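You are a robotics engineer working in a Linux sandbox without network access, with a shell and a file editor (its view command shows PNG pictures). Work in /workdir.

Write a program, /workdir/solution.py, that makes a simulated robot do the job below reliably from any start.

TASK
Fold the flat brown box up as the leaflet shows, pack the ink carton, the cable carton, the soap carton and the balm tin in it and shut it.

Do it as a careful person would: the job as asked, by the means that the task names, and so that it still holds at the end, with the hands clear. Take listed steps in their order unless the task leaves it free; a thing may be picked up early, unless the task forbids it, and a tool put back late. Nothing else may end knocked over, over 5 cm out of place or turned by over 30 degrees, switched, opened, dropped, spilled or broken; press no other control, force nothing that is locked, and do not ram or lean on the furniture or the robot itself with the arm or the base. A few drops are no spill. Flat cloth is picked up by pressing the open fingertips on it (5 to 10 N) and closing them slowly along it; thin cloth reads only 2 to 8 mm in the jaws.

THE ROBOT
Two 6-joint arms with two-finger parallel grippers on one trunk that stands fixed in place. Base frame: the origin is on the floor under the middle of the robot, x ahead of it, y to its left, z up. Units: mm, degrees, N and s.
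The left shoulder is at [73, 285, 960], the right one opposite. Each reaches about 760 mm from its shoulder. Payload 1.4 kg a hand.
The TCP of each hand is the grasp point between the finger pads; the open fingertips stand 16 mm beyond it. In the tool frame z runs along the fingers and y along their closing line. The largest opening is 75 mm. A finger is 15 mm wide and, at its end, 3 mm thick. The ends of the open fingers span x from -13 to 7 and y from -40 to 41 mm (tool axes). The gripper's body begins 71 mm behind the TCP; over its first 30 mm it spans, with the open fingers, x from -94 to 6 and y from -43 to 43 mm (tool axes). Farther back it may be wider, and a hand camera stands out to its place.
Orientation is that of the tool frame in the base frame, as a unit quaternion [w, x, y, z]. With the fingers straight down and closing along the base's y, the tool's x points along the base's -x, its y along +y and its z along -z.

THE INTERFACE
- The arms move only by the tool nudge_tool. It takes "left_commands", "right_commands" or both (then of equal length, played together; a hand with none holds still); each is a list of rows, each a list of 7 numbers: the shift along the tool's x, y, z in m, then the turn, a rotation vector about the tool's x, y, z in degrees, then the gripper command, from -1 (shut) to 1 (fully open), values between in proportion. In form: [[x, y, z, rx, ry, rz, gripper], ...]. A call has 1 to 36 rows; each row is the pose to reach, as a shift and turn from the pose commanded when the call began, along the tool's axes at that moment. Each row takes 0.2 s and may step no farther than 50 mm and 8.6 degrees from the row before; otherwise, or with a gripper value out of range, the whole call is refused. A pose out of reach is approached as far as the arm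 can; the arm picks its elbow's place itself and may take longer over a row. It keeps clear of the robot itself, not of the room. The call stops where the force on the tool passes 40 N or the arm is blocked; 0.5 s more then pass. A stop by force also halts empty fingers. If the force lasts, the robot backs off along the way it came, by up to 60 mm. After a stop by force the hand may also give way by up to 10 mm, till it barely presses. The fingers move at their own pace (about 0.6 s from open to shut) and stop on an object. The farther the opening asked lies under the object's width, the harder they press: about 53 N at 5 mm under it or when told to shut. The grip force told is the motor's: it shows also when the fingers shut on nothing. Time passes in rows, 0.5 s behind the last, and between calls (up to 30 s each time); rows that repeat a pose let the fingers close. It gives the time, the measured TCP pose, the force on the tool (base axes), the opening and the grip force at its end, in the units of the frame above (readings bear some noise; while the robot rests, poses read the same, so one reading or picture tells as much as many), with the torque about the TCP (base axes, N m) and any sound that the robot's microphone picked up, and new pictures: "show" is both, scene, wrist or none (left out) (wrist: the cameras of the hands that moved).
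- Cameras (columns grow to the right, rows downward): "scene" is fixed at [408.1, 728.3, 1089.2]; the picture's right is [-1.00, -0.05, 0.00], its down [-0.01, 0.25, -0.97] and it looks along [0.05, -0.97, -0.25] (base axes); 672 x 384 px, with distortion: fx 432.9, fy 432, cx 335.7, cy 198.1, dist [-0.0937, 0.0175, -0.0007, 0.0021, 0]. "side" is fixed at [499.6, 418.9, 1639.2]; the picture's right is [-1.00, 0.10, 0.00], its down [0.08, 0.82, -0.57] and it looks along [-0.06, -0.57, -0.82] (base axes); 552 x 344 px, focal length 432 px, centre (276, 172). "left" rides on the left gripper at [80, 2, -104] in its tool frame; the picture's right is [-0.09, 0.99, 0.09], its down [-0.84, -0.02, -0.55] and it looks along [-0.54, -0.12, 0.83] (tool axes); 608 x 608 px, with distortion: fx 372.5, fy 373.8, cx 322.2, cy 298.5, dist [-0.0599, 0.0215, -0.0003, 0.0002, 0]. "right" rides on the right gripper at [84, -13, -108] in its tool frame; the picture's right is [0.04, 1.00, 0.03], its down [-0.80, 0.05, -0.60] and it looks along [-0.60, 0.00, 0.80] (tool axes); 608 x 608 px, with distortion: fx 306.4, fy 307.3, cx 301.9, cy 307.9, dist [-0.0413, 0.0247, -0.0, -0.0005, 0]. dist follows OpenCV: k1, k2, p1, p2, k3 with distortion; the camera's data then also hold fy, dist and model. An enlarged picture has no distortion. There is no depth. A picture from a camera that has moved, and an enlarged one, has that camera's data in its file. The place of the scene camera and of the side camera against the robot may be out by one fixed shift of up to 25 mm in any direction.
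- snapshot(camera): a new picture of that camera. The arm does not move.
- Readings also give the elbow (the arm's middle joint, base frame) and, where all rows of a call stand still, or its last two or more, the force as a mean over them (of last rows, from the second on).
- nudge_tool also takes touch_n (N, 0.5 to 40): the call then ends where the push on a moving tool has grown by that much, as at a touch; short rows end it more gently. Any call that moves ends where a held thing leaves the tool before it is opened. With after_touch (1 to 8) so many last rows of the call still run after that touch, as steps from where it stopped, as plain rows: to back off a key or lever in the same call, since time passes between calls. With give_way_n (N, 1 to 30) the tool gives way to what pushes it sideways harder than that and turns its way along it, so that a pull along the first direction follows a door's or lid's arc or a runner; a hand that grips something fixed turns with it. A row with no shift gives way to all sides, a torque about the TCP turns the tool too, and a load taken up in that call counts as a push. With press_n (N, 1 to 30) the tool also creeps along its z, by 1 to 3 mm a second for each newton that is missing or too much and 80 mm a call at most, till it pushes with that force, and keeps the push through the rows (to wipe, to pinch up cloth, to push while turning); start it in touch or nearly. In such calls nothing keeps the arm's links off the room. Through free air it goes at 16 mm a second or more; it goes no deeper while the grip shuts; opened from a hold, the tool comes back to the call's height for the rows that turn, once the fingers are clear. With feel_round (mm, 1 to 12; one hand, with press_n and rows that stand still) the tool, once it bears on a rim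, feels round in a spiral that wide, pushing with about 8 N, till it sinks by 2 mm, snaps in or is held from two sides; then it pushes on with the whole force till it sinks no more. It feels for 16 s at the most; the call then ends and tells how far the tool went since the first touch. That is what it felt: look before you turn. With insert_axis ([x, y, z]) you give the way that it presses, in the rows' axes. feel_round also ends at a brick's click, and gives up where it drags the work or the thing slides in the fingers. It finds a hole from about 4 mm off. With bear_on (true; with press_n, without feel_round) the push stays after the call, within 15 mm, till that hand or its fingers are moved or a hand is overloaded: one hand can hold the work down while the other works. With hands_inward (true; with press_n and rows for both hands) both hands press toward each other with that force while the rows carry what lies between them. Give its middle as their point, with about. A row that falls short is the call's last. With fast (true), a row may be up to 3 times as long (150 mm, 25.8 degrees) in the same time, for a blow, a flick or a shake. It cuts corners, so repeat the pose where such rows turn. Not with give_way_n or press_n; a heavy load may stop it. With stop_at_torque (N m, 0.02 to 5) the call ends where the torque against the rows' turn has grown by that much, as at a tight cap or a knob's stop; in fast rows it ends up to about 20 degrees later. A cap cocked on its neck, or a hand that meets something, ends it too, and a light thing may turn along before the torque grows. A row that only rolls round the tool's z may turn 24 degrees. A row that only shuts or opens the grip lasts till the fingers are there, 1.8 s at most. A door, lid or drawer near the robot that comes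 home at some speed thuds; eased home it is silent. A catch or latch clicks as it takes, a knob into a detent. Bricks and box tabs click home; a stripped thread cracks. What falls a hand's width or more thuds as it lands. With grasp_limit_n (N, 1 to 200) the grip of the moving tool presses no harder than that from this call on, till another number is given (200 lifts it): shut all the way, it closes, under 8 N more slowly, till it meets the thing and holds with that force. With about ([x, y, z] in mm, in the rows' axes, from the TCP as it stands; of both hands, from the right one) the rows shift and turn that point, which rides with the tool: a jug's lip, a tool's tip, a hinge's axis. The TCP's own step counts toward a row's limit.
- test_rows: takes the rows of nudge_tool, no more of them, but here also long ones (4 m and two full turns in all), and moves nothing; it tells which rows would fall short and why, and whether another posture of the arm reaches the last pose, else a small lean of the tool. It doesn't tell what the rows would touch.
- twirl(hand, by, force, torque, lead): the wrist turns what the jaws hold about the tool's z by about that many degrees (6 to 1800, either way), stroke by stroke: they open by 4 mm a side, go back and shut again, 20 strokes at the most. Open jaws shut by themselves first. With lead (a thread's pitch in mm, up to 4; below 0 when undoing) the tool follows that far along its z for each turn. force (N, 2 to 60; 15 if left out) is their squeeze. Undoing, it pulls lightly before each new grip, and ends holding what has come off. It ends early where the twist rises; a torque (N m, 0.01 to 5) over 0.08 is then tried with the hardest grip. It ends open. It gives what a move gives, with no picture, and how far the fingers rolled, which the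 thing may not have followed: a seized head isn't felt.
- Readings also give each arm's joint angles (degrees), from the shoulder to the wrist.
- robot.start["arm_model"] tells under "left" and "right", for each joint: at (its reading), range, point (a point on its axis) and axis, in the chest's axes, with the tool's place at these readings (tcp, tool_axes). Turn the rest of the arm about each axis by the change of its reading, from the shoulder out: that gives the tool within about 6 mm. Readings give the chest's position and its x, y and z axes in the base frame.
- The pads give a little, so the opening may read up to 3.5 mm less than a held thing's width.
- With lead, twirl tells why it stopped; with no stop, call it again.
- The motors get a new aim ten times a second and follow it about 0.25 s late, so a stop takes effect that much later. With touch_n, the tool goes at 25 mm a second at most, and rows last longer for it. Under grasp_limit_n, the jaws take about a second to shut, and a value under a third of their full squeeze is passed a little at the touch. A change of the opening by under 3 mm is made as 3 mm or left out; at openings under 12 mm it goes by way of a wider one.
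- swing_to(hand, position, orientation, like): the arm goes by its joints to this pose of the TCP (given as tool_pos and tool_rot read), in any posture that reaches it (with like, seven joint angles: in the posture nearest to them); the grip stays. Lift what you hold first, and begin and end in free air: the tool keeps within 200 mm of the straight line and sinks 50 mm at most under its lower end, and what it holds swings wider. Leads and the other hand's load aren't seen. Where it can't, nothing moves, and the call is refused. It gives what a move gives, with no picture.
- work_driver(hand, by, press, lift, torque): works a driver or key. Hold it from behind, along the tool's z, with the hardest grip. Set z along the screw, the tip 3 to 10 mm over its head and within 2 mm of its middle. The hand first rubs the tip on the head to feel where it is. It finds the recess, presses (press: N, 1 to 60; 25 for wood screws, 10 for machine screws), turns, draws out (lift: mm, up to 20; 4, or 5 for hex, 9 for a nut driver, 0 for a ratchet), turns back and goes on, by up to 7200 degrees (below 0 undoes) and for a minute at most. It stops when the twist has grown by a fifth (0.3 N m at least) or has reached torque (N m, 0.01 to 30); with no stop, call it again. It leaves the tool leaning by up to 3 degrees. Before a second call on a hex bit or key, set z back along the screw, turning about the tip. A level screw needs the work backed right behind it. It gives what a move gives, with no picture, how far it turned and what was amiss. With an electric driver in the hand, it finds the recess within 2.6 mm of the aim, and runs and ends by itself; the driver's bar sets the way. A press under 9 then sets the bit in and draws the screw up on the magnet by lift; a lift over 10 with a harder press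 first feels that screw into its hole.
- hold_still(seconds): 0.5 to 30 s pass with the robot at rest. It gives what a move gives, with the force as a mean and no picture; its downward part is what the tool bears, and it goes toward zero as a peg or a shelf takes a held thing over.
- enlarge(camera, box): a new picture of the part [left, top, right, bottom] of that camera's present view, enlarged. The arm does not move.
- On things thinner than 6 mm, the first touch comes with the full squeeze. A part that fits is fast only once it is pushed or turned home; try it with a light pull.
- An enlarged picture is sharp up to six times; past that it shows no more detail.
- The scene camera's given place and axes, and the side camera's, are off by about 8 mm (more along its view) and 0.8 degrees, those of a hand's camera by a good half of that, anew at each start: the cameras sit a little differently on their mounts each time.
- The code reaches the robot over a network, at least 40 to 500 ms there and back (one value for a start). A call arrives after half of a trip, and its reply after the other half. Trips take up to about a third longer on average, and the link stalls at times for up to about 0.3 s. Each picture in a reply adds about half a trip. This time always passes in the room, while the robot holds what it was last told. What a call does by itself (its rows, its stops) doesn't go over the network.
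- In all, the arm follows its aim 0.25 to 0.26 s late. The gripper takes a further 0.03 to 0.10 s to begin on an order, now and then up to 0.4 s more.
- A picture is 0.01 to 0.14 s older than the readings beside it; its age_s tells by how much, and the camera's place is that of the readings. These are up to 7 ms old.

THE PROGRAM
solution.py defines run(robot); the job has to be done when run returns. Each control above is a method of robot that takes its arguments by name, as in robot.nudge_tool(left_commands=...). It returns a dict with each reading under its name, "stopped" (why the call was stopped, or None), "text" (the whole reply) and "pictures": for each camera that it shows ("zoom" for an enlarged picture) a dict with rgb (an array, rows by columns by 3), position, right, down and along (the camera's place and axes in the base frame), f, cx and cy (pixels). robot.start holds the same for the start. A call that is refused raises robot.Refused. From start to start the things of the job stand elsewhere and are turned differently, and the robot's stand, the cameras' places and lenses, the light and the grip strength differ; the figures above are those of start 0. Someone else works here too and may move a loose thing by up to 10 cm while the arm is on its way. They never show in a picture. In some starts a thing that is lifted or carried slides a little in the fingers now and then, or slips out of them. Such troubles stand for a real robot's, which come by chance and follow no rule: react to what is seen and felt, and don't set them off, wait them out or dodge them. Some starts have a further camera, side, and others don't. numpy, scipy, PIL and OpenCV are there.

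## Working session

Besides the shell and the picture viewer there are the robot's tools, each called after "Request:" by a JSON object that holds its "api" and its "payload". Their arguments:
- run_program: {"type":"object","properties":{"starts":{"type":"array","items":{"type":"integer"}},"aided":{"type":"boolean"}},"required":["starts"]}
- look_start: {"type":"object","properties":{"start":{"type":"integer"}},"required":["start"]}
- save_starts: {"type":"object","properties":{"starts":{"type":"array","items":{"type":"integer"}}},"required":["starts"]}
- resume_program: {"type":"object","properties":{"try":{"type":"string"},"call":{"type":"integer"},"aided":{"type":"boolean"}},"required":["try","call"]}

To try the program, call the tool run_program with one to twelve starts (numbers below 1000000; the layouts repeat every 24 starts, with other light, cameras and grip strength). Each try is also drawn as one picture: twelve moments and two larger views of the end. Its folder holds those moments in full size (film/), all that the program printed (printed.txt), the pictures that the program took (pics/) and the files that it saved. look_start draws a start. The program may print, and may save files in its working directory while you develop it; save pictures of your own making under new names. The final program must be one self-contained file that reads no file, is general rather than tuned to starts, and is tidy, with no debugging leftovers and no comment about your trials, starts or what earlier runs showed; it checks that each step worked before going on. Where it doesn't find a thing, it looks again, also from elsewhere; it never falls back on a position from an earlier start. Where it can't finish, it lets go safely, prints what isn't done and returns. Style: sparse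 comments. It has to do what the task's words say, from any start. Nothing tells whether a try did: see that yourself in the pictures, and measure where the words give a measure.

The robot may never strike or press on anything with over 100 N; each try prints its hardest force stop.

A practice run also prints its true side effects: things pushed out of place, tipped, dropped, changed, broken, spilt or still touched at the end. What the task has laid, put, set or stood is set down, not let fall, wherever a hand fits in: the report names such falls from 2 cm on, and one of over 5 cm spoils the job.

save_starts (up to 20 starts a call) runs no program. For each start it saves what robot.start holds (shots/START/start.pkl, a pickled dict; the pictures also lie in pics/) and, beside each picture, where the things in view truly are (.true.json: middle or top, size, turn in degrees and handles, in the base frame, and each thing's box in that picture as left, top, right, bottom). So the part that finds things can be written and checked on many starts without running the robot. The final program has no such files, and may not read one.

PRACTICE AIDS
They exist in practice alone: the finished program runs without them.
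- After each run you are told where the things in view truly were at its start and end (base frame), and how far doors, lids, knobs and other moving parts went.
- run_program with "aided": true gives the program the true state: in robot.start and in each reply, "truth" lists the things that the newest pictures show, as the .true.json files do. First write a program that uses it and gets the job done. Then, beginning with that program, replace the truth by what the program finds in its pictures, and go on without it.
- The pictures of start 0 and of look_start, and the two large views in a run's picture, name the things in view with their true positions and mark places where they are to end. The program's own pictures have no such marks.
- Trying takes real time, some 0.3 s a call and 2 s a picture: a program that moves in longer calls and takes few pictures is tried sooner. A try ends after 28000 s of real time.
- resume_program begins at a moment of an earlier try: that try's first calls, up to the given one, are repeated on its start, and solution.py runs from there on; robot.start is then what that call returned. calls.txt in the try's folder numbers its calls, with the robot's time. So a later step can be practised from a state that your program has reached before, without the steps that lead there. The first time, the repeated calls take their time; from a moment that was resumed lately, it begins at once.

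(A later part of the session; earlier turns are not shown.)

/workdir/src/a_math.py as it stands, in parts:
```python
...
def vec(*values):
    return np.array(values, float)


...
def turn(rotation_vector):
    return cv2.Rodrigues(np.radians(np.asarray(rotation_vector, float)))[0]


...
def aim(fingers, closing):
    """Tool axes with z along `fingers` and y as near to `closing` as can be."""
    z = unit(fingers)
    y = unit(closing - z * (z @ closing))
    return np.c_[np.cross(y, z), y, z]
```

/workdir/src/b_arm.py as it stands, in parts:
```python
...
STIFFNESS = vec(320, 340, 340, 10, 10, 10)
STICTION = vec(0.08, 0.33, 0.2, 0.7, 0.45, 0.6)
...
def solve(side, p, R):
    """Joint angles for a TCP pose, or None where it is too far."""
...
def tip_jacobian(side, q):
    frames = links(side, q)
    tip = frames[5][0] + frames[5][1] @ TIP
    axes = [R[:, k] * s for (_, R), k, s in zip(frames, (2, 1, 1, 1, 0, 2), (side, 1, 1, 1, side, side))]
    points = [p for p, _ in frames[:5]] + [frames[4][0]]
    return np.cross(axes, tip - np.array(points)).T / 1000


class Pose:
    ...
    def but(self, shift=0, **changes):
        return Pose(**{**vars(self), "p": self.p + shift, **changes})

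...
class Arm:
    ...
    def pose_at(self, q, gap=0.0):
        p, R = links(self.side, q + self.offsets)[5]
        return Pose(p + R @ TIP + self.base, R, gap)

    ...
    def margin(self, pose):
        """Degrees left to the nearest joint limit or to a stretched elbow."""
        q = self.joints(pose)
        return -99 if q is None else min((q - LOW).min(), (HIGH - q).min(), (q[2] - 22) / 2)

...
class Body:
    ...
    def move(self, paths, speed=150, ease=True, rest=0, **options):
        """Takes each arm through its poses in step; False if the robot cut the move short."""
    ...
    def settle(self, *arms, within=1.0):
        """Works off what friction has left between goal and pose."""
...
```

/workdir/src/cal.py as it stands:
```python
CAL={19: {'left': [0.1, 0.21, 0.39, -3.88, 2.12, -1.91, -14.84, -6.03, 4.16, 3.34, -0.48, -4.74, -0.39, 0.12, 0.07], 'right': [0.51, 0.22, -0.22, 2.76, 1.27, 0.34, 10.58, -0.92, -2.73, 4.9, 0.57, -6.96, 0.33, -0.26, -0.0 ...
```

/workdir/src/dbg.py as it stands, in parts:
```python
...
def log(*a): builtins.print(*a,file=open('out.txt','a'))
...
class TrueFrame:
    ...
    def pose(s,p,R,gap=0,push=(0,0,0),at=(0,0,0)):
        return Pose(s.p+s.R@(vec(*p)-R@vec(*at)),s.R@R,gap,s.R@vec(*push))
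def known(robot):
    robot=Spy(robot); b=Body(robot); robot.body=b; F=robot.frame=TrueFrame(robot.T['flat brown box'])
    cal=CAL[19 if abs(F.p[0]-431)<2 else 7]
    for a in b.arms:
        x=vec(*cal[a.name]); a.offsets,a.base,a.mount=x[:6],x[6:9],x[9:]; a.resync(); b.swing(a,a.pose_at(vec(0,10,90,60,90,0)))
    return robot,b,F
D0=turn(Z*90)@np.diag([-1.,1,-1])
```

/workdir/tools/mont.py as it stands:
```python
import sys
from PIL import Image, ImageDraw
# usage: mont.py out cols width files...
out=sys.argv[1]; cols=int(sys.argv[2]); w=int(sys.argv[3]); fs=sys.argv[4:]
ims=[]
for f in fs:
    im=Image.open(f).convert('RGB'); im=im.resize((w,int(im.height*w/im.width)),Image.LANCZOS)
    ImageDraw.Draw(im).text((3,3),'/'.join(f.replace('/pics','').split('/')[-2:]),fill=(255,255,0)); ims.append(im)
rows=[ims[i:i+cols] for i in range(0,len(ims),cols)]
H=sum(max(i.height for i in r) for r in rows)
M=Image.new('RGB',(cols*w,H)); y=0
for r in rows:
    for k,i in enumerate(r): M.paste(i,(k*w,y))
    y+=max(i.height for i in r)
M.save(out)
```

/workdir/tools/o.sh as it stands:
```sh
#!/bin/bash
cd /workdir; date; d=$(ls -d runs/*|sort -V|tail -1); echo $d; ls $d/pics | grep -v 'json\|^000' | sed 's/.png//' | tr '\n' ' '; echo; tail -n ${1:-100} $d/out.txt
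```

```bash
cd /workdir && cat > src/e7.py <<'E'
def run(robot):
    robot,b,F=known(robot); a=b.right; l=b.left
    b.move({l:F.pose((0,-60,60),aim(vec(1,0.5,-0.35),vec(-0.5,1,0)),75)},show='wrist')
    for grip,press in((12,16),(18,22),(8,16)):
        log('pinch',grip,press); F=robot.frame=TrueFrame(robot.T['flat brown box'])
        P=turn(Y*4)@D0; at=(0,29,0)
        b.move({a:[F.pose((92,0,70),P,58,at=at),F.pose((92,0,10),P,58,at=at)]}); b.settle(a)
        b.move({a:[F.pose((92,0,3),P,58,at=at),F.pose((92,0,3),P,58,(0,0,-press),at=at)]},20)
        b.move({a:a.goal.but(gap=0)},300,rest=5,grasp_limit_n=grip,show='wrist')
        for t in (5,10,20,30,45):
            b.move({a:F.pose((94,0,3),turn(Y*(4-t))@D0,0,(0,0,-press),at=(0,27,0))},15); robot.snapshot(camera='left')
        if robot.T['right side']['now']>20: break
        b.move({a:a.goal.but(push=(0,0,0))})
    else: return
    b.move({a:a.goal.but(gap=75,push=(0,0,0))}); b.move({a:a.goal.but(Z*60)})
    b.move({l:l.pose_at(vec(0,10,90,60,90,0))})
    P=turn(Y*25)@D0
    b.move({a:[F.pose((165,0,70),P),F.pose((155,0,8),P)]},60)
    PL=turn(-Y*30)@turn(X*10)@D0
    b.move({l:[F.pose((0,0,60),PL),F.pose((0,0,15),PL)]}); b.settle(l); b.move({l:[F.pose((0,0,4),PL),F.pose((0,0,4),PL,push=(0,0,-12))]},30)
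    for x in (110,100,92,85,75,65,55):
        b.move({a:[F.pose((135,0,8),P),F.pose((x,0,25),P)]},40,show='scene'); b.move({a:F.pose((150,0,8),P)},60)
    for k in range(3):
        robot.hold_still(seconds=4); b.move({a:a.goal})
E
cat src/a_math.py src/b_arm.py src/cal.py src/dbg.py src/e7.py > solution.py
```

```text
(no output)
```

Request:
{"api": "run_program", "payload": {"starts": [19], "aided": true}}

```text
start 19: the program crashed; ended at 50 s after 17 calls; force stops 0; side effects: flat box right side is still touched; picture: runs/012_start19/film.png
truly, at the start (base frame, mm): flat brown box middle [431.0, 29.0, 742.0], turned -87.0 degrees; ink carton middle [458.0, 304.0, 750.0], turned -101.0 degrees; flat brown box inside top [433.0, 30.0, 744.0], turned -87.0 degrees; cable carton middle [485.0, -168.0, 749.0], turned -94.0 degrees; soap carton middle [331.0, 285.0, 750.0], turned -9.0 degrees; balm tin middle [356.0, -170.0, 750.0], turned -111.0 degrees; flat brown box right front ear middle [345.0, -96.0, 742.0], turned to -0.0 degrees (shut 90.0, open 0.0); flat brown box left front ear middle [333.0, 146.0, 742.0], turned to -0.0 degrees (shut 90.0, open 0.0); flat brown box inner wall middle [283.0, 22.0, 742.0], turned to -0.0 degrees (shut 90.0, open 0.0); flat brown box wall top middle [311.0, 24.0, 742.0], turned to -0.0 degrees (shut 90.0, open 0.0); flat brown box front wall middle [339.0, 25.0, 742.0], turned to -0.0 degrees (shut 90.0, open 0.0); flat brown box left side middle [425.0, 151.0, 742.0], turned to 0.0 degrees (shut 90.0, open 0.0); flat brown box right side middle [437.0, -92.0, 742.0], turned to 0.0 degrees (shut 90.0, open 0.0); flat brown box left back ear middle [516.0, 155.0, 742.0], turned to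 0.0 degrees (shut 90.0, open 0.0); flat brown box right back ear middle [528.0, -87.0, 742.0], turned to 0.0 degrees (shut 90.0, open 0.0); flat brown box back wall middle [523.0, 34.0, 742.0], turned to -0.0 degrees (shut 90.0, open 0.0)
truly, at the end (base frame, mm): flat brown box middle [431.0, 28.0, 742.0], turned -87.0 degrees; ink carton middle [458.0, 304.0, 750.0], turned -101.0 degrees; flat brown box inside top [432.0, 28.0, 744.0], turned -87.0 degrees; cable carton middle [485.0, -168.0, 749.0], turned -94.0 degrees; soap carton middle [331.0, 285.0, 750.0], turned -9.0 degrees; balm tin middle [356.0, -170.0, 750.0], turned -111.0 degrees; flat brown box right side middle [437.0, -90.0, 754.0], turned to 28.3 degrees (shut 90.0, open 0.0); flat brown box front wall middle [339.0, 23.0, 743.0], turned to 0.0 degrees (shut 90.0, open 0.0); flat brown box wall top middle [311.0, 21.0, 743.0], turned to -0.0 degrees (shut 90.0, open 0.0); flat brown box right front ear middle [345.0, -96.0, 754.0], turned to 0.0 degrees (shut 90.0, open 0.0); flat brown box right back ear middle [528.0, -85.0, 754.0], turned to 0.0 degrees (shut 90.0, open 0.0); flat brown box inner wall middle [283.0, 20.0, 743.0], turned to -0.0 degrees (shut 90.0, open 0.0); flat brown box left front ear middle [331.0, 144.0, 743.0], turned to 0.0 degrees (shut 90.0, open 0.0); flat brown box left side middle [424.0, 149.0, 743.0], turned to -0.0 degrees (shut 90.0, open 0.0); flat brown box back wall middle [522.0, 33.0, 742.0], turned to 0.0 degrees (shut 90.0, open 0.0); flat brown box right lid wing middle [618.0, -72.0, 743.0], turned to 0.0 degrees (shut 90.0, open 0.0)
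truly, parts that move: flat brown box right front ear turns from 90 (shut) to 0 (open) degrees: -0 at the start, -0 to -0 on the way, 0 at the end; flat brown box left front ear turns from 90 (shut) to 0 (open) degrees: -0 at the start, -0 to -0 on the way, 0 at the end; flat brown box inner wall turns from 90 (shut) to 0 (open) degrees: -0 at the start, -0 to -0 on the way, -0 at the end; flat brown box wall top turns from 90 (shut) to 0 (open) degrees: -0 at the start, -0 to -0 on the way, -0 at the end; flat brown box front wall turns from 90 (shut) to 0 (open) degrees: -0 at the start, -0 to -0 on the way, 0 at the end; flat brown box left side turns from 90 (shut) to 0 (open) degrees: 0 at the start, 0 to 0 on the way, -0 at the end; flat brown box right side turns from 90 (shut) to 0 (open) degrees: 0 at the start, 0 to 28.3 on the way, 28.3 at the end; flat brown box left back ear turns from 90 (shut) to 0 (open) degrees: 0 at the start, 0 to 0 on the way, 0 at the end
Traceback (most recent call last):
  File "solution.py", line 305, in run
    b.move({a:F.pose((94,0,3),turn(Y*(4-t))@D0,0,(0,0,-press),at=(0,27,0))},15); robot.snapshot(camera='left')
    ~~~~~~^^^^^^^^^^^^^^^^^^^^^^^^^^^^^^^^^^^^^^^^^^^^^^^^^^^^^^^^^^^^^^^^^^^^^
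  File "solution.py", line 215, in move
    raise Failed(f"the {arm.name} hand cannot reach {np.round(min(rows[arm], key=arm.margin).p)}")
<run_path>.Failed: the right hand cannot reach [437. -87. 759.]
```

```bash
cd /workdir && tools/o.sh | cut -c1-150
```

```text
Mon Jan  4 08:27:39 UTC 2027
runs/012_start19
003_left 011_right 014_left 016_left 019_left 021_left 
1 1 known/swing l [-270.     2.2  241.7] d [-67.   96.8  46.9] F [ 0 -1 -2] g 75.0 | 431 29 742 -87 0 
2 2 known/swing r [327.8 -28.9 232. ] d [241.7 135.   38.2] F [ 1  0 -3] g 75.0 | 431 29 742 -87 0 
3 6  l [ -1.3 -59.6  59.1] d [-1.3  0.4 -0.9] F [-1 -1  5] g 75.0 | 431 29 742 -87 0 
pinch 12 16
4 9  r [121.    1.    8.6] d [0.1 1.  0.6] F [ 0 -1  4] g 58.1 | 431 29 742 -87 0 
5 10 settle r [122.3  -1.4   5. ] d [ 1.4 -1.4 -3. ] F [-4  9 -3] g 58.1 | 431 29 742 -87 0 
6 11 settle r [121.8  -0.3   6.9] d [ 0.9 -0.3 -1.1] F [-1  1 -4] g 58.1 | 431 29 742 -87 0 
7 12 settle r [121.6  -0.3   8.2] d [ 0.7 -0.3  0.2] F [ 0 -1 -3] g 58.1 | 431 29 742 -87 0 
8 15  r [124.   -1.   -2.4] d [ 3.1 -1.  -3.4] F [ 0 -5 20] g 57.6 | 431 29 742 -87 0 
9 42  r [125.4  -2.9  -3.6] d [ 4.5 -2.9 -4.6] F [ 2 -4 18] g 45.8 | 431 28 743 -87 0 
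10 43  r [124.9  -1.9   0.5] d [ 3.9 -1.9 -3. ] F [ 4 -5 14] g 45.8 | 431 28 742 -87 0 SR4
12 45  r [124.2  -2.    2.5] d [ 3.4 -2.  -3.3] F [ 6 -6 15] g 45.8 | 431 28 742 -87 0 SR9
14 47  r [122.2  -1.7   7.1] d [ 2.3 -1.7 -3.4] F [ 7 -7 15] g 45.8 | 431 28 742 -87 0 SR18
16 50  r [118.5  -1.1  11.1] d [ 0.3 -1.1 -3.8] F [ 6 -5 16] g 45.8 | 431 28 742 -87 0 SR28
```

```bash
cd /workdir && python tools/mont.py /tmp/m.png 3 500 runs/012_start19/pics/{011_right,016_left,021_left}.png
```

```text
(no output)
```

View /tmp/m.png

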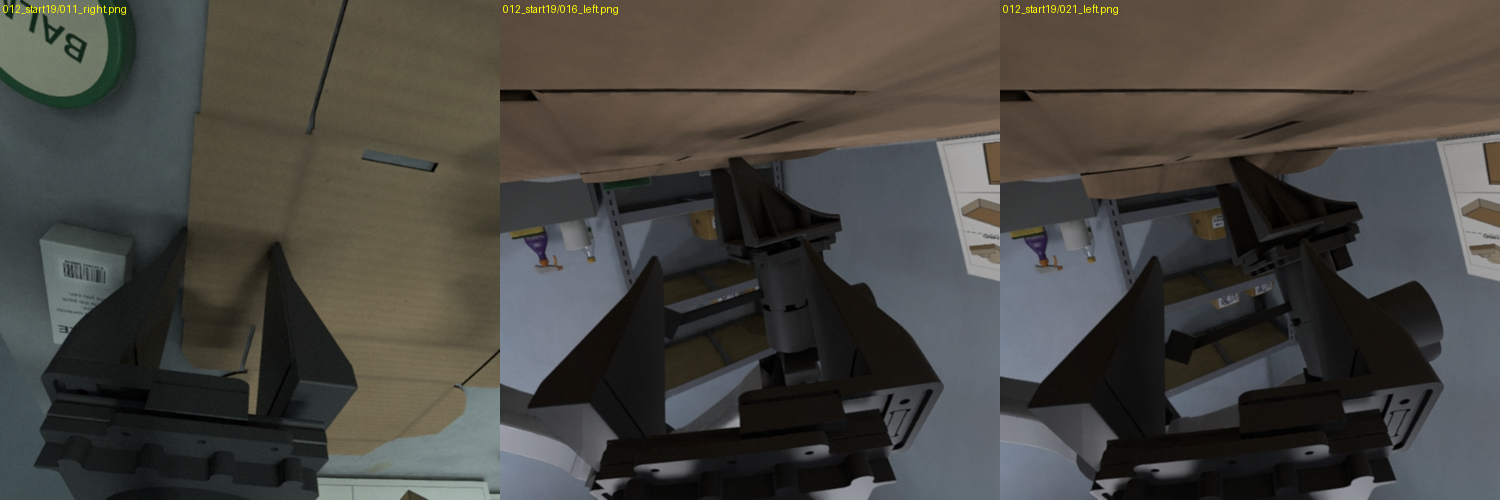

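```bash
cd /workdir && cat > src/e8.py <<'E'
def run(robot):
    robot,b,F=known(robot); a=b.right; l=b.left
    def fr():
        robot.frame=TrueFrame(robot.T['flat brown box']); robot.frame.p[2]=F.p[2]; return robot.frame
    PL=turn(-Y*10)@D0; PR=turn(Y*10)@D0
    two=lambda y,z,f=0:{l:F.pose((-80,y,z),PL,0,(0,0,-f)),a:F.pose((80,y,z),PR,0,(0,0,-f))}
    b.move(two(20,70)); b.move(two(20,10)); b.move(two(20,3,5),30); b.move(two(-90,3,5),60); b.move(two(-85,3),30); b.move(two(-85,60))
    F=fr(); b.move({l:l.pose_at(vec(0,10,90,60,90,0))})
    grip,press=12,16
    P=turn(Y*4)@D0; at=(0,29,0)
    b.move({a:[F.pose((92,20,70),P,58,at=at),F.pose((92,20,10),P,58,at=at)]})
    b.move({a:[F.pose((92,20,3),P,58,at=at),F.pose((92,20,3),P,58,(0,0,-press),at=at)]},20)
    a.goal.gap=0; b.move({a:a.goal},300,grasp_limit_n=grip,show='wrist')
    for t in (10,20,30,40,50):
        p=F.pose((94,20,3),turn(Y*(4-t))@D0,0,(0,0,-press),at=(0,27,0))
        if a.margin(p)>1: b.move({a:p},15)
    b.move({a:a.goal.but(gap=75,push=(0,0,0))}); b.move({a:a.goal.but(Z*30)})
    P=turn(Y*35)@D0; F=fr()
    b.move({a:[F.pose((165,20,70),P),F.pose((155,20,4),P)]},100)
    PL=turn(-Y*30)@D0
    b.move({l:[F.pose((20,20,60),PL),F.pose((20,20,15),PL)]}); b.move({l:[F.pose((20,20,4),PL),F.pose((20,20,4),PL,push=(0,0,-15))]},30)
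    for x in (120,110,100,92,85,75,65,55):
        b.move({a:[F.pose((135,20,4),P),F.pose((x,20,35),P,0,(-2,0,0))]},40); log(np.round(solve(1,*a.commanded)-a.q,2)); b.move({a:F.pose((150,20,4),P)},60)
    for k in range(3):
        robot.hold_still(seconds=6); b.move({a:a.goal})
E
cat src/a_math.py src/b_arm.py src/cal.py src/dbg.py src/e8.py > solution.py
```

```text
(no output)
```

Request:
{"api": "run_program", "payload": {"starts": [19], "aided": true}}

```text
start 19: the program ran to its end; ended at 119 s after 43 calls; force stops 0; side effects: flat box is still touched; picture: runs/013_start19/film.png
truly, at the start (base frame, mm): flat brown box middle [431.0, 29.0, 742.0], turned -87.0 degrees; ink carton middle [458.0, 304.0, 750.0], turned -101.0 degrees; flat brown box inside top [433.0, 30.0, 744.0], turned -87.0 degrees; cable carton middle [485.0, -168.0, 749.0], turned -94.0 degrees; soap carton middle [331.0, 285.0, 750.0], turned -9.0 degrees; balm tin middle [356.0, -170.0, 750.0], turned -111.0 degrees; flat brown box right front ear middle [345.0, -96.0, 742.0], turned to -0.0 degrees (shut 90.0, open 0.0); flat brown box left front ear middle [333.0, 146.0, 742.0], turned to -0.0 degrees (shut 90.0, open 0.0); flat brown box inner wall middle [283.0, 22.0, 742.0], turned to -0.0 degrees (shut 90.0, open 0.0); flat brown box wall top middle [311.0, 24.0, 742.0], turned to -0.0 degrees (shut 90.0, open 0.0); flat brown box front wall middle [339.0, 25.0, 742.0], turned to -0.0 degrees (shut 90.0, open 0.0); flat brown box left side middle [425.0, 151.0, 742.0], turned to 0.0 degrees (shut 90.0, open 0.0); flat brown box right side middle [437.0, -92.0, 742.0], turned to 0.0 degrees (shut 90.0, open 0.0); flat brown box left back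 ear middle [516.0, 155.0, 742.0], turned to 0.0 degrees (shut 90.0, open 0.0); flat brown box right back ear middle [528.0, -87.0, 742.0], turned to 0.0 degrees (shut 90.0, open 0.0); flat brown box back wall middle [523.0, 34.0, 742.0], turned to -0.0 degrees (shut 90.0, open 0.0)
truly, at the end (base frame, mm): flat brown box middle [350.0, 28.0, 742.0], turned -89.0 degrees; ink carton middle [458.0, 304.0, 750.0], turned -101.0 degrees; flat brown box inside top [352.0, 28.0, 744.0], turned -89.0 degrees; cable carton middle [485.0, -168.0, 749.0], turned -94.0 degrees; soap carton middle [331.0, 285.0, 750.0], turned -9.0 degrees; balm tin middle [356.0, -170.0, 750.0], turned -111.0 degrees; flat brown box right side middle [352.0, -93.0, 744.0], turned to 2.4 degrees (shut 90.0, open 0.0); flat brown box back wall middle [442.0, 30.0, 742.0], turned to 0.0 degrees (shut 90.0, open 0.0); flat brown box right back ear middle [444.0, -92.0, 744.0], turned to 0.1 degrees (shut 90.0, open 0.0); flat brown box front wall middle [259.0, 27.0, 743.0], turned to 0.0 degrees (shut 90.0, open 0.0); flat brown box right front ear middle [260.0, -95.0, 744.0], turned to 0.1 degrees (shut 90.0, open 0.0); flat brown box left side middle [348.0, 150.0, 743.0], turned to 0.0 degrees (shut 90.0, open 0.0); flat brown box wall top middle [230.0, 26.0, 743.0], turned to -0.0 degrees (shut 90.0, open 0.0); flat brown box left back ear middle [440.0, 151.0, 743.0], turned to 0.1 degrees (shut 90.0, open 0.0); flat brown box lid middle [529.0, 31.0, 743.0], turned to -0.0 degrees (shut 90.0, open 0.0); flat brown box inner wall middle [202.0, 26.0, 743.0], turned to -0.0 degrees (shut 90.0, open 0.0)
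truly, parts that move: flat brown box right front ear turns from 90 (shut) to 0 (open) degrees: -0 at the start, -0 to 0.1 on the way, 0.1 at the end; flat brown box left front ear turns from 90 (shut) to 0 (open) degrees: -0 at the start, -0 to -0 on the way, 0 at the end; flat brown box inner wall turns from 90 (shut) to 0 (open) degrees: -0 at the start, -0 to -0 on the way, -0 at the end; flat brown box wall top turns from 90 (shut) to 0 (open) degrees: -0 at the start, -0 to -0 on the way, -0 at the end; flat brown box front wall turns from 90 (shut) to 0 (open) degrees: -0 at the start, -0 to -0 on the way, 0 at the end; flat brown box left side turns from 90 (shut) to 0 (open) degrees: 0 at the start, 0 to 0 on the way, 0 at the end; flat brown box right side turns from 90 (shut) to 0 (open) degrees: 0 at the start, 0 to 9.5 on the way, 2.4 at the end; flat brown box left back ear turns from 90 (shut) to 0 (open) degrees: 0 at the start, 0 to 0.1 on the way, 0.1 at the end
```

```bash
cd /workdir && tools/o.sh | cut -c1-150
```

```text
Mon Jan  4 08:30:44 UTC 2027
runs/013_start19
015_right 
1 1 known/swing l [-270.     2.2  241.7] d [-67.   96.8  46.9] F [ 0 -1 -2] g 75.0 | 431 29 742 -87 0 
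2 2 known/swing r [327.8 -28.9 232. ] d [241.7 135.   38.2] F [ 1  0 -3] g 75.0 | 431 29 742 -87 0 
3 5  l [-81.4  19.5  70.3] d [-1.4 -0.5  0.3] F [-4 -9  1] g 0.0 r [82.6 19.9 70.9] d [ 2.6 -0.1  0.9] F [  4 -11   0] g 0.0 | 431 29 742 -87 0 
4 7  l [-80.2  21.1   9.8] d [-0.2  1.1 -0.2] F [0 0 2] g 0.0 r [81.1 20.7  9.3] d [ 1.1  0.7 -0.7] F [ 0 -1  4] g 0.0 | 431 29 742 -87 0 
5 8  l [-80.6  21.7   1.6] d [-0.6  1.7 -1.4] F [-3 -6  6] g 0.0 r [81.4 20.4  0.8] d [ 1.4  0.4 -2.2] F [ 3 -7  6] g 0.0 | 431 29 742 -87 0 
6 12  l [-79.8 -70.5   2.1] d [ 0.2 19.5 -0.9] F [-1  7  5] g 0.0 r [ 80.8 -75.5   1.3] d [ 0.8 14.5 -1.7] F [-1  7  3] g 0.0 | 353 26 742 -88 0 
7 13  l [-80.4 -78.4   3.2] d [-0.4  6.6  0.2] F [-1  0  5] g 0.0 r [ 81.6 -83.    2.1] d [ 1.6  2.  -0.9] F [ 4 -4  3] g 0.0 | 349 26 742 -88 0 
8 15  l [-82.8 -83.5  59.2] d [-2.8  1.5 -0.8] F [-1  1 -4] g 0.0 r [ 82.8 -84.4  59.2] d [ 2.8  0.6 -0.8] F [-1  0 -2] g 0.0 | 349 26 743 -88 0 
9 18  l [-272.    84.2  244.9] d [ 0.7 -1.1  0.6] F [ 0  0 -3] g 0.0 | 349 26 743 -88 0 
10 20  r [121.2  19.8   7.1] d [ 0.3 -0.2 -0.9] F [ 0 -1  4] g 57.6 | 349 26 743 -88 0 
11 23  r [124.2  20.2  -1.6] d [ 3.3  0.2 -2.5] F [-3  4 19] g 57.2 | 349 26 743 -88 0 
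12 28  r [125.5  19.8  -2. ] d [ 4.6 -0.2 -3. ] F [ 0 -3 20] g 49.1 | 349 23 742 -88 0 
13 30  r [124.2  20.2   3.2] d [ 3.4  0.2 -2.6] F [ 5 -1 17] g 48.6 | 349 23 742 -88 0 SR10
14 33  r [119.   21.1   5.6] d [-1.   1.1 -4.9] F [-1 -1  9] g 32.3 | 350 23 743 -88 0 SR1
15 35  r [105.3  27.6   1.7] d [-13.    7.6 -13.1] F [ 4 -4  9] g 0.0 | 352 19 742 -88 0 SR2
16 37  r [102.5  28.2   2.1] d [-13.4   8.2 -16.8] F [ 5 -4  9] g 0.0 | 353 20 742 -88 0 SR2
17 39  r [127.3  23.   26.8] d [11.4  3.   7.9] F [-1  4  4] g 73.7 | 350 26 742 -89 0 SR2
18 40  r [118.7  23.4  49.2] d [2.8 3.4 0.4] F [-4  4 -2] g 73.9 | 350 28 743 -89 0 SR2
19 45  r [151.5  18.1   4.2] d [-3.5 -1.9  0.2] F [ 1 -4  3] g 10.1 | 350 28 743 -89 0 SR2
20 49  l [18.2 20.5 14.5] d [-1.8  0.5 -0.5] F [-1  1  3] g 0.0 | 350 28 743 -89 0 SR2
21 51  l [16.9 19.7  0.8] d [-3.1 -0.3 -3.2] F [-3 -2 18] g 0.0 | 350 28 742 -89 0 SR2
22 54  r [116.7  21.8  36.3] d [-3.3  1.8  1.3] F [ 0  3 -4] g 0.0 | 350 28 742 -89 0 SR2
[-0.  -0.5  0.1  0.5 -0.3  0.4]
23 56  r [148.8  17.9   2.6] d [-1.2 -2.1 -1.4] F [ 0 -5  3] g 0.0 | 350 28 742 -89 0 SR2
24 58  r [107.   21.3  37.9] d [-3.   1.3  2.9] F [ 1  1 -5] g 0.0 | 350 28 742 -89 0 SR2
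[-0.1 -0.1 -0.1  0.3 -0.5  0.4]
25 60  r [149.2  17.9   3.1] d [-0.8 -2.1 -0.9] F [ 0 -3  3] g 0.0 | 350 28 742 -89 0 SR2
26 63  r [97.6 22.1 36.1] d [-2.4  2.1  1.1] F [ 0  0 -4] g 0.0 | 350 28 742 -89 0 SR2
[-0.  -0.4 -0.   0.3 -0.6  0.5]
27 65  r [149.5  17.9   4.2] d [-0.5 -2.1  0.2] F [-1  0  2] g 0.0 | 350 28 742 -89 0 SR2
28 68  r [87.2 20.5 38.6] d [-4.8  0.5  3.6] F [ 1  3 -4] g 0.0 | 350 28 742 -89 0 SR2
[-0.1 -0.1 -0.4  0.7  0.2  0.2]
29 71  r [149.5  20.7   2.8] d [-0.5  0.7 -1.2] F [ 0 -2  3] g 0.0 | 350 28 742 -89 0 SR2
30 74  r [82.2 22.  35.8] d [-2.8  2.   0.8] F [-1  0 -4] g 0.0 | 350 29 742 -89 0 SR3
[-0.1 -0.3 -0.2  0.6 -0.8  0.2]
31 76  r [149.5  19.8   3.1] d [-0.5 -0.2 -0.9] F [-2 -2  3] g 0.0 | 350 29 742 -89 0 SR3
32 80  r [72.7 23.  37.5] d [-2.3  3.   2.5] F [ 1  0 -3] g 0.0 | 350 29 742 -89 0 SR2
[ 0.2 -0.3  0.   0.3 -0.3  0.7]
33 82  r [150.4  17.    3.3] d [ 0.4 -3.  -0.7] F [-1 -1  3] g 0.0 | 350 29 742 -89 0 SR2
34 86  r [61.6 22.8 37. ] d [-3.4  2.8  2. ] F [ 0 -1 -3] g 0.0 | 350 29 742 -89 0 SR2
[ 0.  -0.3 -0.2  0.8 -0.3  0.5]
35 88  r [149.8  17.5   2.5] d [-0.2 -2.5 -1.5] F [-2  1  3] g 0.0 | 350 29 742 -89 0 SR2
36 92  r [50.4 22.5 37.2] d [-4.6  2.5  2.2] F [ 0  0 -4] g 0.0 | 350 29 742 -89 0 SR2
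[-0.  -0.4 -0.2  0.7  0.1  0.7]
37 95  r [150.3  17.2   2.9] d [ 0.3 -2.8 -1.1] F [-1 -3  3] g 0.0 | 350 28 742 -89 0 SR2
39 103  r [150.3  17.2   2.9] d [ 0.3 -2.8 -1.1] F [-1 -4  2] g 0.0 | 350 28 742 -89 0 SR2
41 110  r [150.3  17.2   2.9] d [ 0.3 -2.8 -1.1] F [ 0 -4  2] g 0.0 | 350 28 742 -89 0 SR2
43 118  r [150.3  17.2   2.9] d [ 0.3 -2.8 -1.1] F [-1 -4  3] g 0.0 | 350 28 742 -89 0 SR2
```

```bash
cd /workdir && sed -i 's/cal=CAL\[19 if abs(F.p\[0\]-431)<2 else 7\]/cal=CAL[19]/' src/dbg.py && cat > src/e9.py <<'E'
def run(robot):
    robot,b,F=known(robot); a=b.right; l=b.left
    def fr():
        robot.frame=TrueFrame(robot.T['flat brown box']); robot.frame.p[2]=F.p[2]; return robot.frame
    def load(a):
        e=solve(a.side,*a.commanded)-a.q; J=tip_jacobian(a.side,a.q); w=1/STICTION
        f=np.linalg.lstsq(np.degrees(J.T/STIFFNESS[:,None])*w[:,None],(e-a.lead)*w,rcond=None)[0]; log('   load',F.R.T@f)
    robot.quiet=True
    PL=turn(-Y*10)@D0; PR=turn(Y*10)@D0
    two=lambda y,z,f=0:{l:F.pose((-80,y,z),PL,0,(0,0,-f)),a:F.pose((80,y,z),PR,0,(0,0,-f))}
    b.move(two(30,70)); b.move(two(30,10)); b.move(two(30,3,4),30); b.move(two(-140,3,4),60); b.move(two(-130,3),30); b.move(two(-130,60))
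    F=fr(); robot.quiet=False
    P=turn(Y*40)@D0
    b.move({a:[F.pose((160,-55,70),P),F.pose((160,-55,40),P)]},100,show='both')
    PL=turn(-Y*30)@D0
    b.move({l:[F.pose((20,20,60),PL),F.pose((20,20,15),PL)]}); b.move({l:[F.pose((20,20,4),PL),F.pose((20,20,4),PL,push=(0,0,-15))]},30)
    b.move({a:[F.pose((160,-58,-10),P),F.pose((136,-58,-25),P)]},60,show='both')
    for x,z in ((136,-5),(134,5),(130,15),(120,25),(110,30),(100,35),(90,35),(80,35),(70,30),(55,25)):
        b.move({a:[F.pose((136,-58,-5),P),F.pose((x,-58,z),P)]},40,show='scene'); load(a); b.move({a:F.pose((136,-58,-20),P)},60)
    for k in range(2):
        robot.hold_still(seconds=10); b.move({a:a.goal})
E
cat src/a_math.py src/b_arm.py src/cal.py src/dbg.py src/e9.py > solution.py
```

```text
(no output)
```

Request:
{"api": "run_program", "payload": {"starts": [19], "aided": true}}

```text
start 19: the program ran to its end; ended at 68 s after 36 calls; force stops 0; side effects: flat box is still touched; picture: runs/014_start19/film.png
truly, at the start (base frame, mm): flat brown box middle [431.0, 29.0, 742.0], turned -87.0 degrees; ink carton middle [458.0, 304.0, 750.0], turned -101.0 degrees; flat brown box inside top [433.0, 30.0, 744.0], turned -87.0 degrees; cable carton middle [485.0, -168.0, 749.0], turned -94.0 degrees; soap carton middle [331.0, 285.0, 750.0], turned -9.0 degrees; balm tin middle [356.0, -170.0, 750.0], turned -111.0 degrees; flat brown box right front ear middle [345.0, -96.0, 742.0], turned to -0.0 degrees (shut 90.0, open 0.0); flat brown box left front ear middle [333.0, 146.0, 742.0], turned to -0.0 degrees (shut 90.0, open 0.0); flat brown box inner wall middle [283.0, 22.0, 742.0], turned to -0.0 degrees (shut 90.0, open 0.0); flat brown box wall top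 middle [311.0, 24.0, 742.0], turned to -0.0 degrees (shut 90.0, open 0.0); flat brown box front wall middle [339.0, 25.0, 742.0], turned to -0.0 degrees (shut 90.0, open 0.0); flat brown box left side middle [425.0, 151.0, 742.0], turned to 0.0 degrees (shut 90.0, open 0.0); flat brown box right side middle [437.0, -92.0, 742.0], turned to 0.0 degrees (shut 90.0, open 0.0); flat brown box left back ear middle [516.0, 155.0, 742.0], turned to 0.0 degrees (shut 90.0, open 0.0); flat brown box right back ear middle [528.0, -87.0, 742.0], turned to 0.0 degrees (shut 90.0, open 0.0); flat brown box back wall middle [523.0, 34.0, 742.0], turned to -0.0 degrees (shut 90.0, open 0.0)
truly, at the end (base frame, mm): flat brown box middle [302.0, 22.0, 742.0], turned -88.0 degrees; ink carton middle [458.0, 304.0, 750.0], turned -101.0 degrees; flat brown box inside top [304.0, 22.0, 744.0], turned -88.0 degrees; cable carton middle [485.0, -168.0, 749.0], turned -94.0 degrees; soap carton middle [331.0, 285.0, 750.0], turned -9.0 degrees; balm tin middle [356.0, -170.0, 750.0], turned -111.0 degrees; flat brown box back wall middle [394.0, 25.0, 742.0], turned to 0.0 degrees (shut 90.0, open 0.0); flat brown box right front ear middle [213.0, -102.0, 743.0], turned to 0.0 degrees (shut 90.0, open 0.0); flat brown box right side middle [306.0, -100.0, 743.0], turned to 0.0 degrees (shut 90.0, open 0.0); flat brown box front wall middle [210.0, 19.0, 742.0], turned to -0.0 degrees (shut 90.0, open 0.0); flat brown box left side middle [298.0, 143.0, 743.0], turned to 0.0 degrees (shut 90.0, open 0.0); flat brown box right back ear middle [397.0, -97.0, 743.0], turned to 0.1 degrees (shut 90.0, open 0.0); flat brown box wall top middle [182.0, 18.0, 742.0], turned to -0.0 degrees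 (shut 90.0, open 0.0); flat brown box left back ear middle [390.0, 146.0, 743.0], turned to 0.1 degrees (shut 90.0, open 0.0); flat brown box lid middle [480.0, 27.0, 743.0], turned to -0.0 degrees (shut 90.0, open 0.0); flat brown box inner wall middle [154.0, 17.0, 742.0], turned to -0.0 degrees (shut 90.0, open 0.0)
truly, parts that move: flat brown box right front ear turns from 90 (shut) to 0 (open) degrees: -0 at the start, -0 to -0 on the way, 0 at the end; flat brown box left front ear turns from 90 (shut) to 0 (open) degrees: -0 at the start, -0 to -0 on the way, 0 at the end; flat brown box inner wall turns from 90 (shut) to 0 (open) degrees: -0 at the start, -0 to -0 on the way, -0 at the end; flat brown box wall top turns from 90 (shut) to 0 (open) degrees: -0 at the start, -0 to -0 on the way, -0 at the end; flat brown box front wall turns from 90 (shut) to 0 (open) degrees: -0 at the start, -0 to -0 on the way, -0 at the end; flat brown box left side turns from 90 (shut) to 0 (open) degrees: 0 at the start, 0 to 0 on the way, 0 at the end; flat brown box right side turns from 90 (shut) to 0 (open) degrees: 0 at the start, 0 to 0 on the way, 0 at the end; flat brown box left back ear turns from 90 (shut) to 0 (open) degrees: 0 at the start, 0 to 0.1 on the way, 0.1 at the end
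```

```bash
cd /workdir && tools/o.sh | cut -c1-150
```

```text
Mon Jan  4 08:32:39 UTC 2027
runs/014_start19
011_right 011_scene 014_right 014_scene 015_scene 017_scene 019_scene 021_scene 023_scene 025_scene 027_scene 029_scene 031_scene 033_scene 
1 1 known/swing l [-270.8    3.3  243.6] d [-67.8  97.9  48.8] F [-1 -5 -2] g 75.0 | 431 29 742 -87 0 
2 2 known/swing r [327.5 -28.9 232.9] d [241.5 134.9  39.1] F [1 7 2] g 75.0 | 431 29 742 -87 0 
9 19  r [160.5 -56.5  38.6] d [ 0.5 -1.5 -1.4] F [0 0 3] g 0.0 | 301 23 743 -88 0 
10 21  l [19.4 20.6 14.1] d [-0.6  0.6 -0.9] F [-1  0  3] g 0.0 | 301 23 743 -88 0 
11 23  l [16.9 19.4  0.8] d [-3.1 -0.6 -3.2] F [-3 -3 23] g 0.0 | 301 23 742 -88 0 
12 24  r [160.3 -56.1  38. ] d [24.3  1.9 63. ] F [-1  0  2] g 0.0 | 301 23 742 -88 0 
   > right hand out of reach, approached as far as the arm can: row 1 (row 1: the arm would meet the robot's body; short by 11.0 mm and 0.0 degrees)
13 26  r [160.3 -56.1  38. ] d [24.3  1.9 43. ] F [0 0 4] g 0.0 | 302 23 742 -88 0 
   > right hand out of reach, approached as far as the arm can: row 1 (row 1: the arm would meet the robot's body; short by 9.0 mm and 0.0 degrees)
   load [0. 0. 0.]
14 27  r [160.3 -56.1  38. ] d [24.3  1.9 58. ] F [-1 -1  4] g 0.0 | 302 23 742 -88 0 
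   > right hand out of reach, approached as far as the arm can: row 1 (row 1: the arm would meet the robot's body; short by 12.0 mm and 1.0 degrees)
15 27  r [160.3 -56.1  38. ] d [26.3  1.9 33. ] F [0 0 4] g 0.0 | 302 23 742 -88 0 
   > right hand out of reach, approached as far as the arm can: row 1 (row 1: the arm would meet the robot's body; short by 9.0 mm and 0.0 degrees)
   load [0. 0. 0.]
16 28  r [160.3 -56.1  38. ] d [24.3  1.9 58. ] F [0 1 4] g 0.0 | 302 23 742 -88 0 
   > right hand out of reach, approached as far as the arm can: row 1 (row 1: the arm would meet the robot's body; short by 12.0 mm and 1.0 degrees)
17 29  r [160.3 -56.1  38. ] d [30.3  1.9 23. ] F [-1  0  4] g 0.0 | 302 23 742 -88 0 
   > right hand out of reach, approached as far as the arm can: row 1 (row 1: the arm would meet the robot's body; short by 10.0 mm and 1.0 degrees)
   load [0. 0. 0.]
18 30  r [160.3 -56.1  38. ] d [24.3  1.9 58. ] F [0 0 5] g 0.0 | 302 23 742 -88 0 
   > right hand out of reach, approached as far as the arm can: row 1 (row 1: the arm would meet the robot's body; short by 12.0 mm and 1.0 degrees)
19 31  r [160.3 -56.1  38. ] d [40.3  1.9 13. ] F [0 0 3] g 0.0 | 302 23 742 -88 0 
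   > right hand out of reach, approached as far as the arm can: row 1 (row 1: the arm would meet the robot's body; short by 9.0 mm and 0.0 degrees)
   load [0. 0. 0.]
20 32  r [160.3 -56.1  38. ] d [24.3  1.9 58. ] F [-1 -1  3] g 0.0 | 302 23 742 -88 0 
   > right hand out of reach, approached as far as the arm can: row 1 (row 1: the arm would meet the robot's body; short by 12.0 mm and 1.0 degrees)
21 33  r [160.3 -56.1  38. ] d [50.3  1.9  8. ] F [-1  0  3] g 0.0 | 302 22 742 -88 0 
   > right hand out of reach, approached as far as the arm can: row 1 (row 1: the arm would meet the robot's body; short by 9.0 mm and 1.0 degrees)
   load [0. 0. 0.]
22 34  r [160.3 -56.1  38. ] d [24.3  1.9 58. ] F [0 0 3] g 0.0 | 302 22 742 -88 0 
   > right hand out of reach, approached as far as the arm can: row 1 (row 1: the arm would meet the robot's body; short by 12.0 mm and 1.0 degrees)
23 35  r [160.3 -56.1  38. ] d [60.3  1.9  3. ] F [0 0 3] g 0.0 | 302 22 742 -88 0 
   > right hand out of reach, approached as far as the arm can: row 1 (row 1: the arm would meet the robot's body; short by 9.0 mm and 0.0 degrees)
   load [0. 0. 0.]
24 36  r [160.3 -56.1  38. ] d [24.3  1.9 58. ] F [-1  1  3] g 0.0 | 302 22 742 -88 0 
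   > right hand out of reach, approached as far as the arm can: row 1 (row 1: the arm would meet the robot's body; short by 12.0 mm and 1.0 degrees)
25 37  r [160.3 -56.1  38. ] d [70.3  1.9  3. ] F [0 0 3] g 0.0 | 302 22 742 -88 0 
   > right hand out of reach, approached as far as the arm can: row 1 (row 1: the arm would meet the robot's body; short by 9.0 mm and 1.0 degrees)
   load [0. 0. 0.]
26 38  r [160.3 -56.1  38. ] d [24.3  1.9 58. ] F [-1  0  3] g 0.0 | 302 22 742 -88 0 
   > right hand out of reach, approached as far as the arm can: row 1 (row 1: the arm would meet the robot's body; short by 12.0 mm and 1.0 degrees)
27 39  r [160.3 -56.1  38. ] d [80.3  1.9  3. ] F [0 1 4] g 0.0 | 302 22 742 -88 0 
   > right hand out of reach, approached as far as the arm can: row 1 (row 1: the arm would meet the robot's body; short by 9.0 mm and 1.0 degrees)
   load [0. 0. 0.]
28 40  r [160.3 -56.1  38. ] d [24.3  1.9 58. ] F [-1 -1  4] g 0.0 | 302 22 742 -88 0 
   > right hand out of reach, approached as far as the arm can: row 1 (row 1: the arm would meet the robot's body; short by 13.0 mm and 1.0 degrees)
29 41  r [160.3 -56.1  38. ] d [90.3  1.9  8. ] F [-1  1  3] g 0.0 | 302 22 742 -88 0 
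   > right hand out of reach, approached as far as the arm can: row 1 (row 1: the arm would meet the robot's body; short by 10.0 mm and 1.0 degrees)
   load [0. 0. 0.]
30 42  r [160.3 -56.1  38. ] d [24.3  1.9 58. ] F [-1  0  3] g 0.0 | 302 22 742 -88 0 
   > right hand out of reach, approached as far as the arm can: row 1 (row 1: the arm would meet the robot's body; short by 12.0 mm and 1.0 degrees)
31 43  r [160.3 -56.1  38. ] d [105.3   1.9  13. ] F [ 0 -1  3] g 0.0 | 302 22 742 -88 0 
   > right hand out of reach, approached as far as the arm can: row 1 (row 1: the arm would meet the robot's body; short by 9.0 mm and 0.0 degrees)
   load [0. 0. 0.]
32 44  r [160.3 -56.1  38. ] d [24.3  1.9 58. ] F [ 0 -1  4] g 0.0 | 302 22 742 -88 0 
   > right hand out of reach, approached as far as the arm can: row 1 (row 1: the arm would meet the robot's body; short by 12.0 mm and 1.0 degrees)
34 56  r [160.3 -56.1  38. ] d [-0.1 -0.3 -0.2] F [-1  0  4] g 0.0 | 302 22 742 -88 0 
36 67  r [160.3 -56.1  38. ] d [-0.1 -0.3 -0.2] F [0 0 3] g 0.0 | 302 22 742 -88 0 
```

```bash
cd /workdir && python tools/mont.py /tmp/m.png 2 800 runs/014_start19/film/11_*.png runs/014_start19/pics/011_scene.png
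```

```text
(no output)
```

View /tmp/m.png

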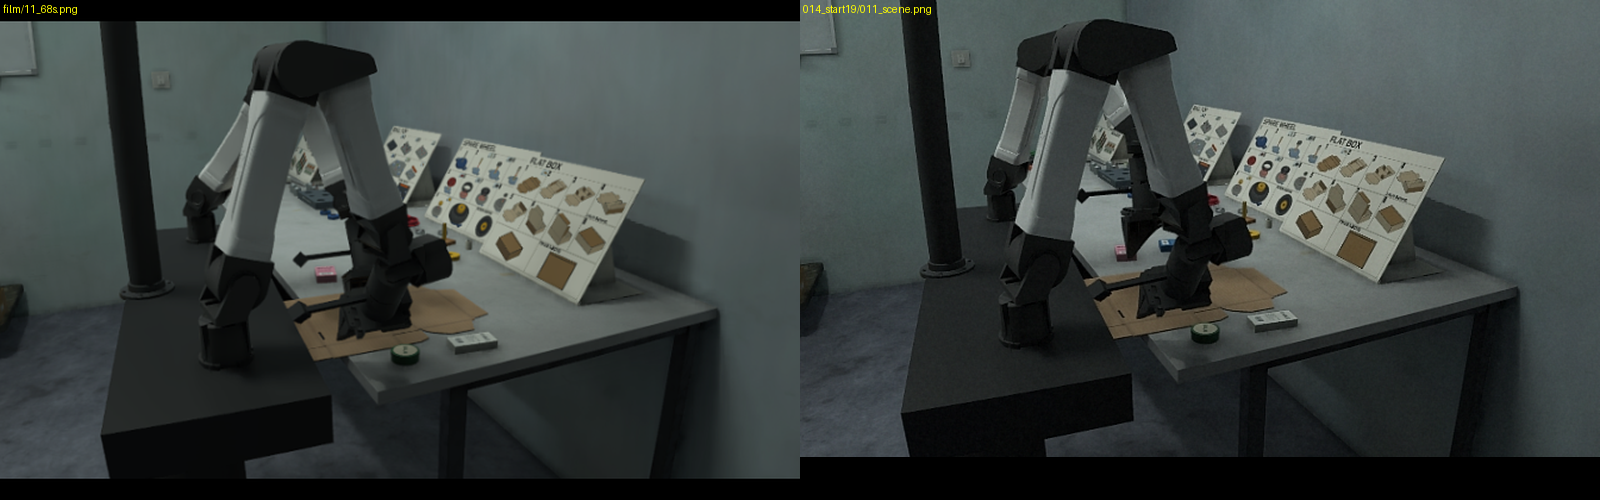

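```bash
cd /workdir && sed -i 's/    P=turn(Y\*40)@D0/    P=turn(-X*20)@turn(Y*40)@D0/; s/    b.move({a:\[F.pose((160,-58,-10),P)/    assert b.move({a:[F.pose((160,-58,-10),P)/' src/e9.py && cat src/a_math.py src/b_arm.py src/cal.py src/dbg.py src/e9.py > solution.py
```

```text
(no output)
```

Request:
{"api": "run_program", "payload": {"starts": [19], "aided": true}}

```text
start 19: the program crashed; ended at 26 s after 12 calls; force stops 1, the hardest at 57 N; side effects: flat box is still touched; picture: runs/015_start19/film.png
truly, at the start (base frame, mm): flat brown box middle [431.0, 29.0, 742.0], turned -87.0 degrees; ink carton middle [458.0, 304.0, 750.0], turned -101.0 degrees; flat brown box inside top [433.0, 30.0, 744.0], turned -87.0 degrees; cable carton middle [485.0, -168.0, 749.0], turned -94.0 degrees; soap carton middle [331.0, 285.0, 750.0], turned -9.0 degrees; balm tin middle [356.0, -170.0, 750.0], turned -111.0 degrees; flat brown box right front ear middle [345.0, -96.0, 742.0], turned to -0.0 degrees (shut 90.0, open 0.0); flat brown box left front ear middle [333.0, 146.0, 742.0], turned to -0.0 degrees (shut 90.0, open 0.0); flat brown box inner wall middle [283.0, 22.0, 742.0], turned to -0.0 degrees (shut 90.0, open 0.0); flat brown box wall top middle [311.0, 24.0, 742.0], turned to -0.0 degrees (shut 90.0, open 0.0); flat brown box front wall middle [339.0, 25.0, 742.0], turned to -0.0 degrees (shut 90.0, open 0.0); flat brown box left side middle [425.0, 151.0, 742.0], turned to 0.0 degrees (shut 90.0, open 0.0); flat brown box right side middle [437.0, -92.0, 742.0], turned to 0.0 degrees (shut 90.0, open 0.0); flat brown box left back ear middle [516.0, 155.0, 742.0], turned to 0.0 degrees (shut 90.0, open 0.0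); flat brown box right back ear middle [528.0, -87.0, 742.0], turned to 0.0 degrees (shut 90.0, open 0.0); flat brown box back wall middle [523.0, 34.0, 742.0], turned to -0.0 degrees (shut 90.0, open 0.0)
truly, at the end (base frame, mm): flat brown box middle [303.0, 22.0, 742.0], turned -88.0 degrees; ink carton middle [458.0, 304.0, 750.0], turned -101.0 degrees; flat brown box inside top [304.0, 22.0, 744.0], turned -88.0 degrees; cable carton middle [485.0, -168.0, 749.0], turned -94.0 degrees; soap carton middle [331.0, 285.0, 750.0], turned -9.0 degrees; balm tin middle [363.0, -145.0, 750.0], turned -111.0 degrees; flat brown box right front ear middle [215.0, -103.0, 743.0], turned to 0.0 degrees (shut 90.0, open 0.0); flat brown box right side middle [307.0, -99.0, 742.0], turned to 0.0 degrees (shut 90.0, open 0.0); flat brown box back wall middle [394.0, 26.0, 742.0], turned to 0.0 degrees (shut 90.0, open 0.0); flat brown box front wall middle [211.0, 19.0, 742.0], turned to -0.0 degrees (shut 90.0, open 0.0); flat brown box left side middle [298.0, 144.0, 743.0], turned to 0.0 degrees (shut 90.0, open 0.0); flat brown box right back ear middle [398.0, -96.0, 743.0], turned to 0.1 degrees (shut 90.0, open 0.0); flat brown box wall top middle [183.0, 18.0, 742.0], turned to -0.0 degrees (shut 90.0, open 0.0); flat brown box left back ear middle [389.0, 147.0, 743.0], turned to 0.1 degrees (shut 90.0, open 0.0); flat brown box lid middle [481.0, 29.0, 742.0], turned to -0.0 degrees (shut 90.0, open 0.0); flat brown box inner wall middle [155.0, 17.0, 742.0], turned to -0.0 degrees (shut 90.0, open 0.0)
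truly, parts that move: flat brown box right front ear turns from 90 (shut) to 0 (open) degrees: -0 at the start, -0 to -0 on the way, 0 at the end; flat brown box left front ear turns from 90 (shut) to 0 (open) degrees: -0 at the start, -0 to -0 on the way, 0 at the end; flat brown box inner wall turns from 90 (shut) to 0 (open) degrees: -0 at the start, -0 to -0 on the way, -0 at the end; flat brown box wall top turns from 90 (shut) to 0 (open) degrees: -0 at the start, -0 to -0 on the way, -0 at the end; flat brown box front wall turns from 90 (shut) to 0 (open) degrees: -0 at the start, -0 to -0 on the way, -0 at the end; flat brown box left side turns from 90 (shut) to 0 (open) degrees: 0 at the start, 0 to 0 on the way, 0 at the end; flat brown box right side turns from 90 (shut) to 0 (open) degrees: 0 at the start, 0 to 0 on the way, 0 at the end; flat brown box left back ear turns from 90 (shut) to 0 (open) degrees: 0 at the start, 0 to 0.1 on the way, 0.1 at the end
Traceback (most recent call last):
  File "solution.py", line 311, in run
    assert b.move({a:[F.pose((160,-58,-10),P),F.pose((136,-58,-25),P)]},60,show='both')
           ~~~~~~^^^^^^^^^^^^^^^^^^^^^^^^^^^^^^^^^^^^^^^^^^^^^^^^^^^^^^^^^^^^^^^^^^^^^^
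AssertionError
```

```bash
cd /workdir && tools/o.sh | cut -c1-150
```

```text
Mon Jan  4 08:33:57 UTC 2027
runs/015_start19
011_right 011_scene 015_right 015_scene 
1 1 known/swing l [-270.     2.2  241.7] d [-67.   96.8  46.9] F [ 0 -1 -2] g 75.0 | 431 29 742 -87 0 
2 2 known/swing r [327.8 -28.9 232. ] d [241.7 135.   38.2] F [ 1  0 -3] g 75.0 | 431 29 742 -87 0 
9 18  r [160.6 -56.6  38.7] d [ 0.6 -1.6 -1.3] F [-1 -3  2] g 0.0 | 303 22 743 -88 0 
10 21  l [19.2 20.6 13.9] d [-0.8  0.6 -1.1] F [0 0 3] g 0.0 | 303 22 743 -88 0 
11 24  l [16.7 19.4  0.8] d [-3.3 -0.6 -3.2] F [-3 -2 22] g 0.0 | 303 22 742 -88 0 
12 26  r [139.5 -55.8  11.4] d [ 3.5  2.2 36.4] F [-1 -1  1] g 0.0 | 303 22 742 -88 0 
   > stopped in row 7 (right hand): the force on the tool passed its limit at 57 N (the readings are from after the stop); the commanded pose is now t
```

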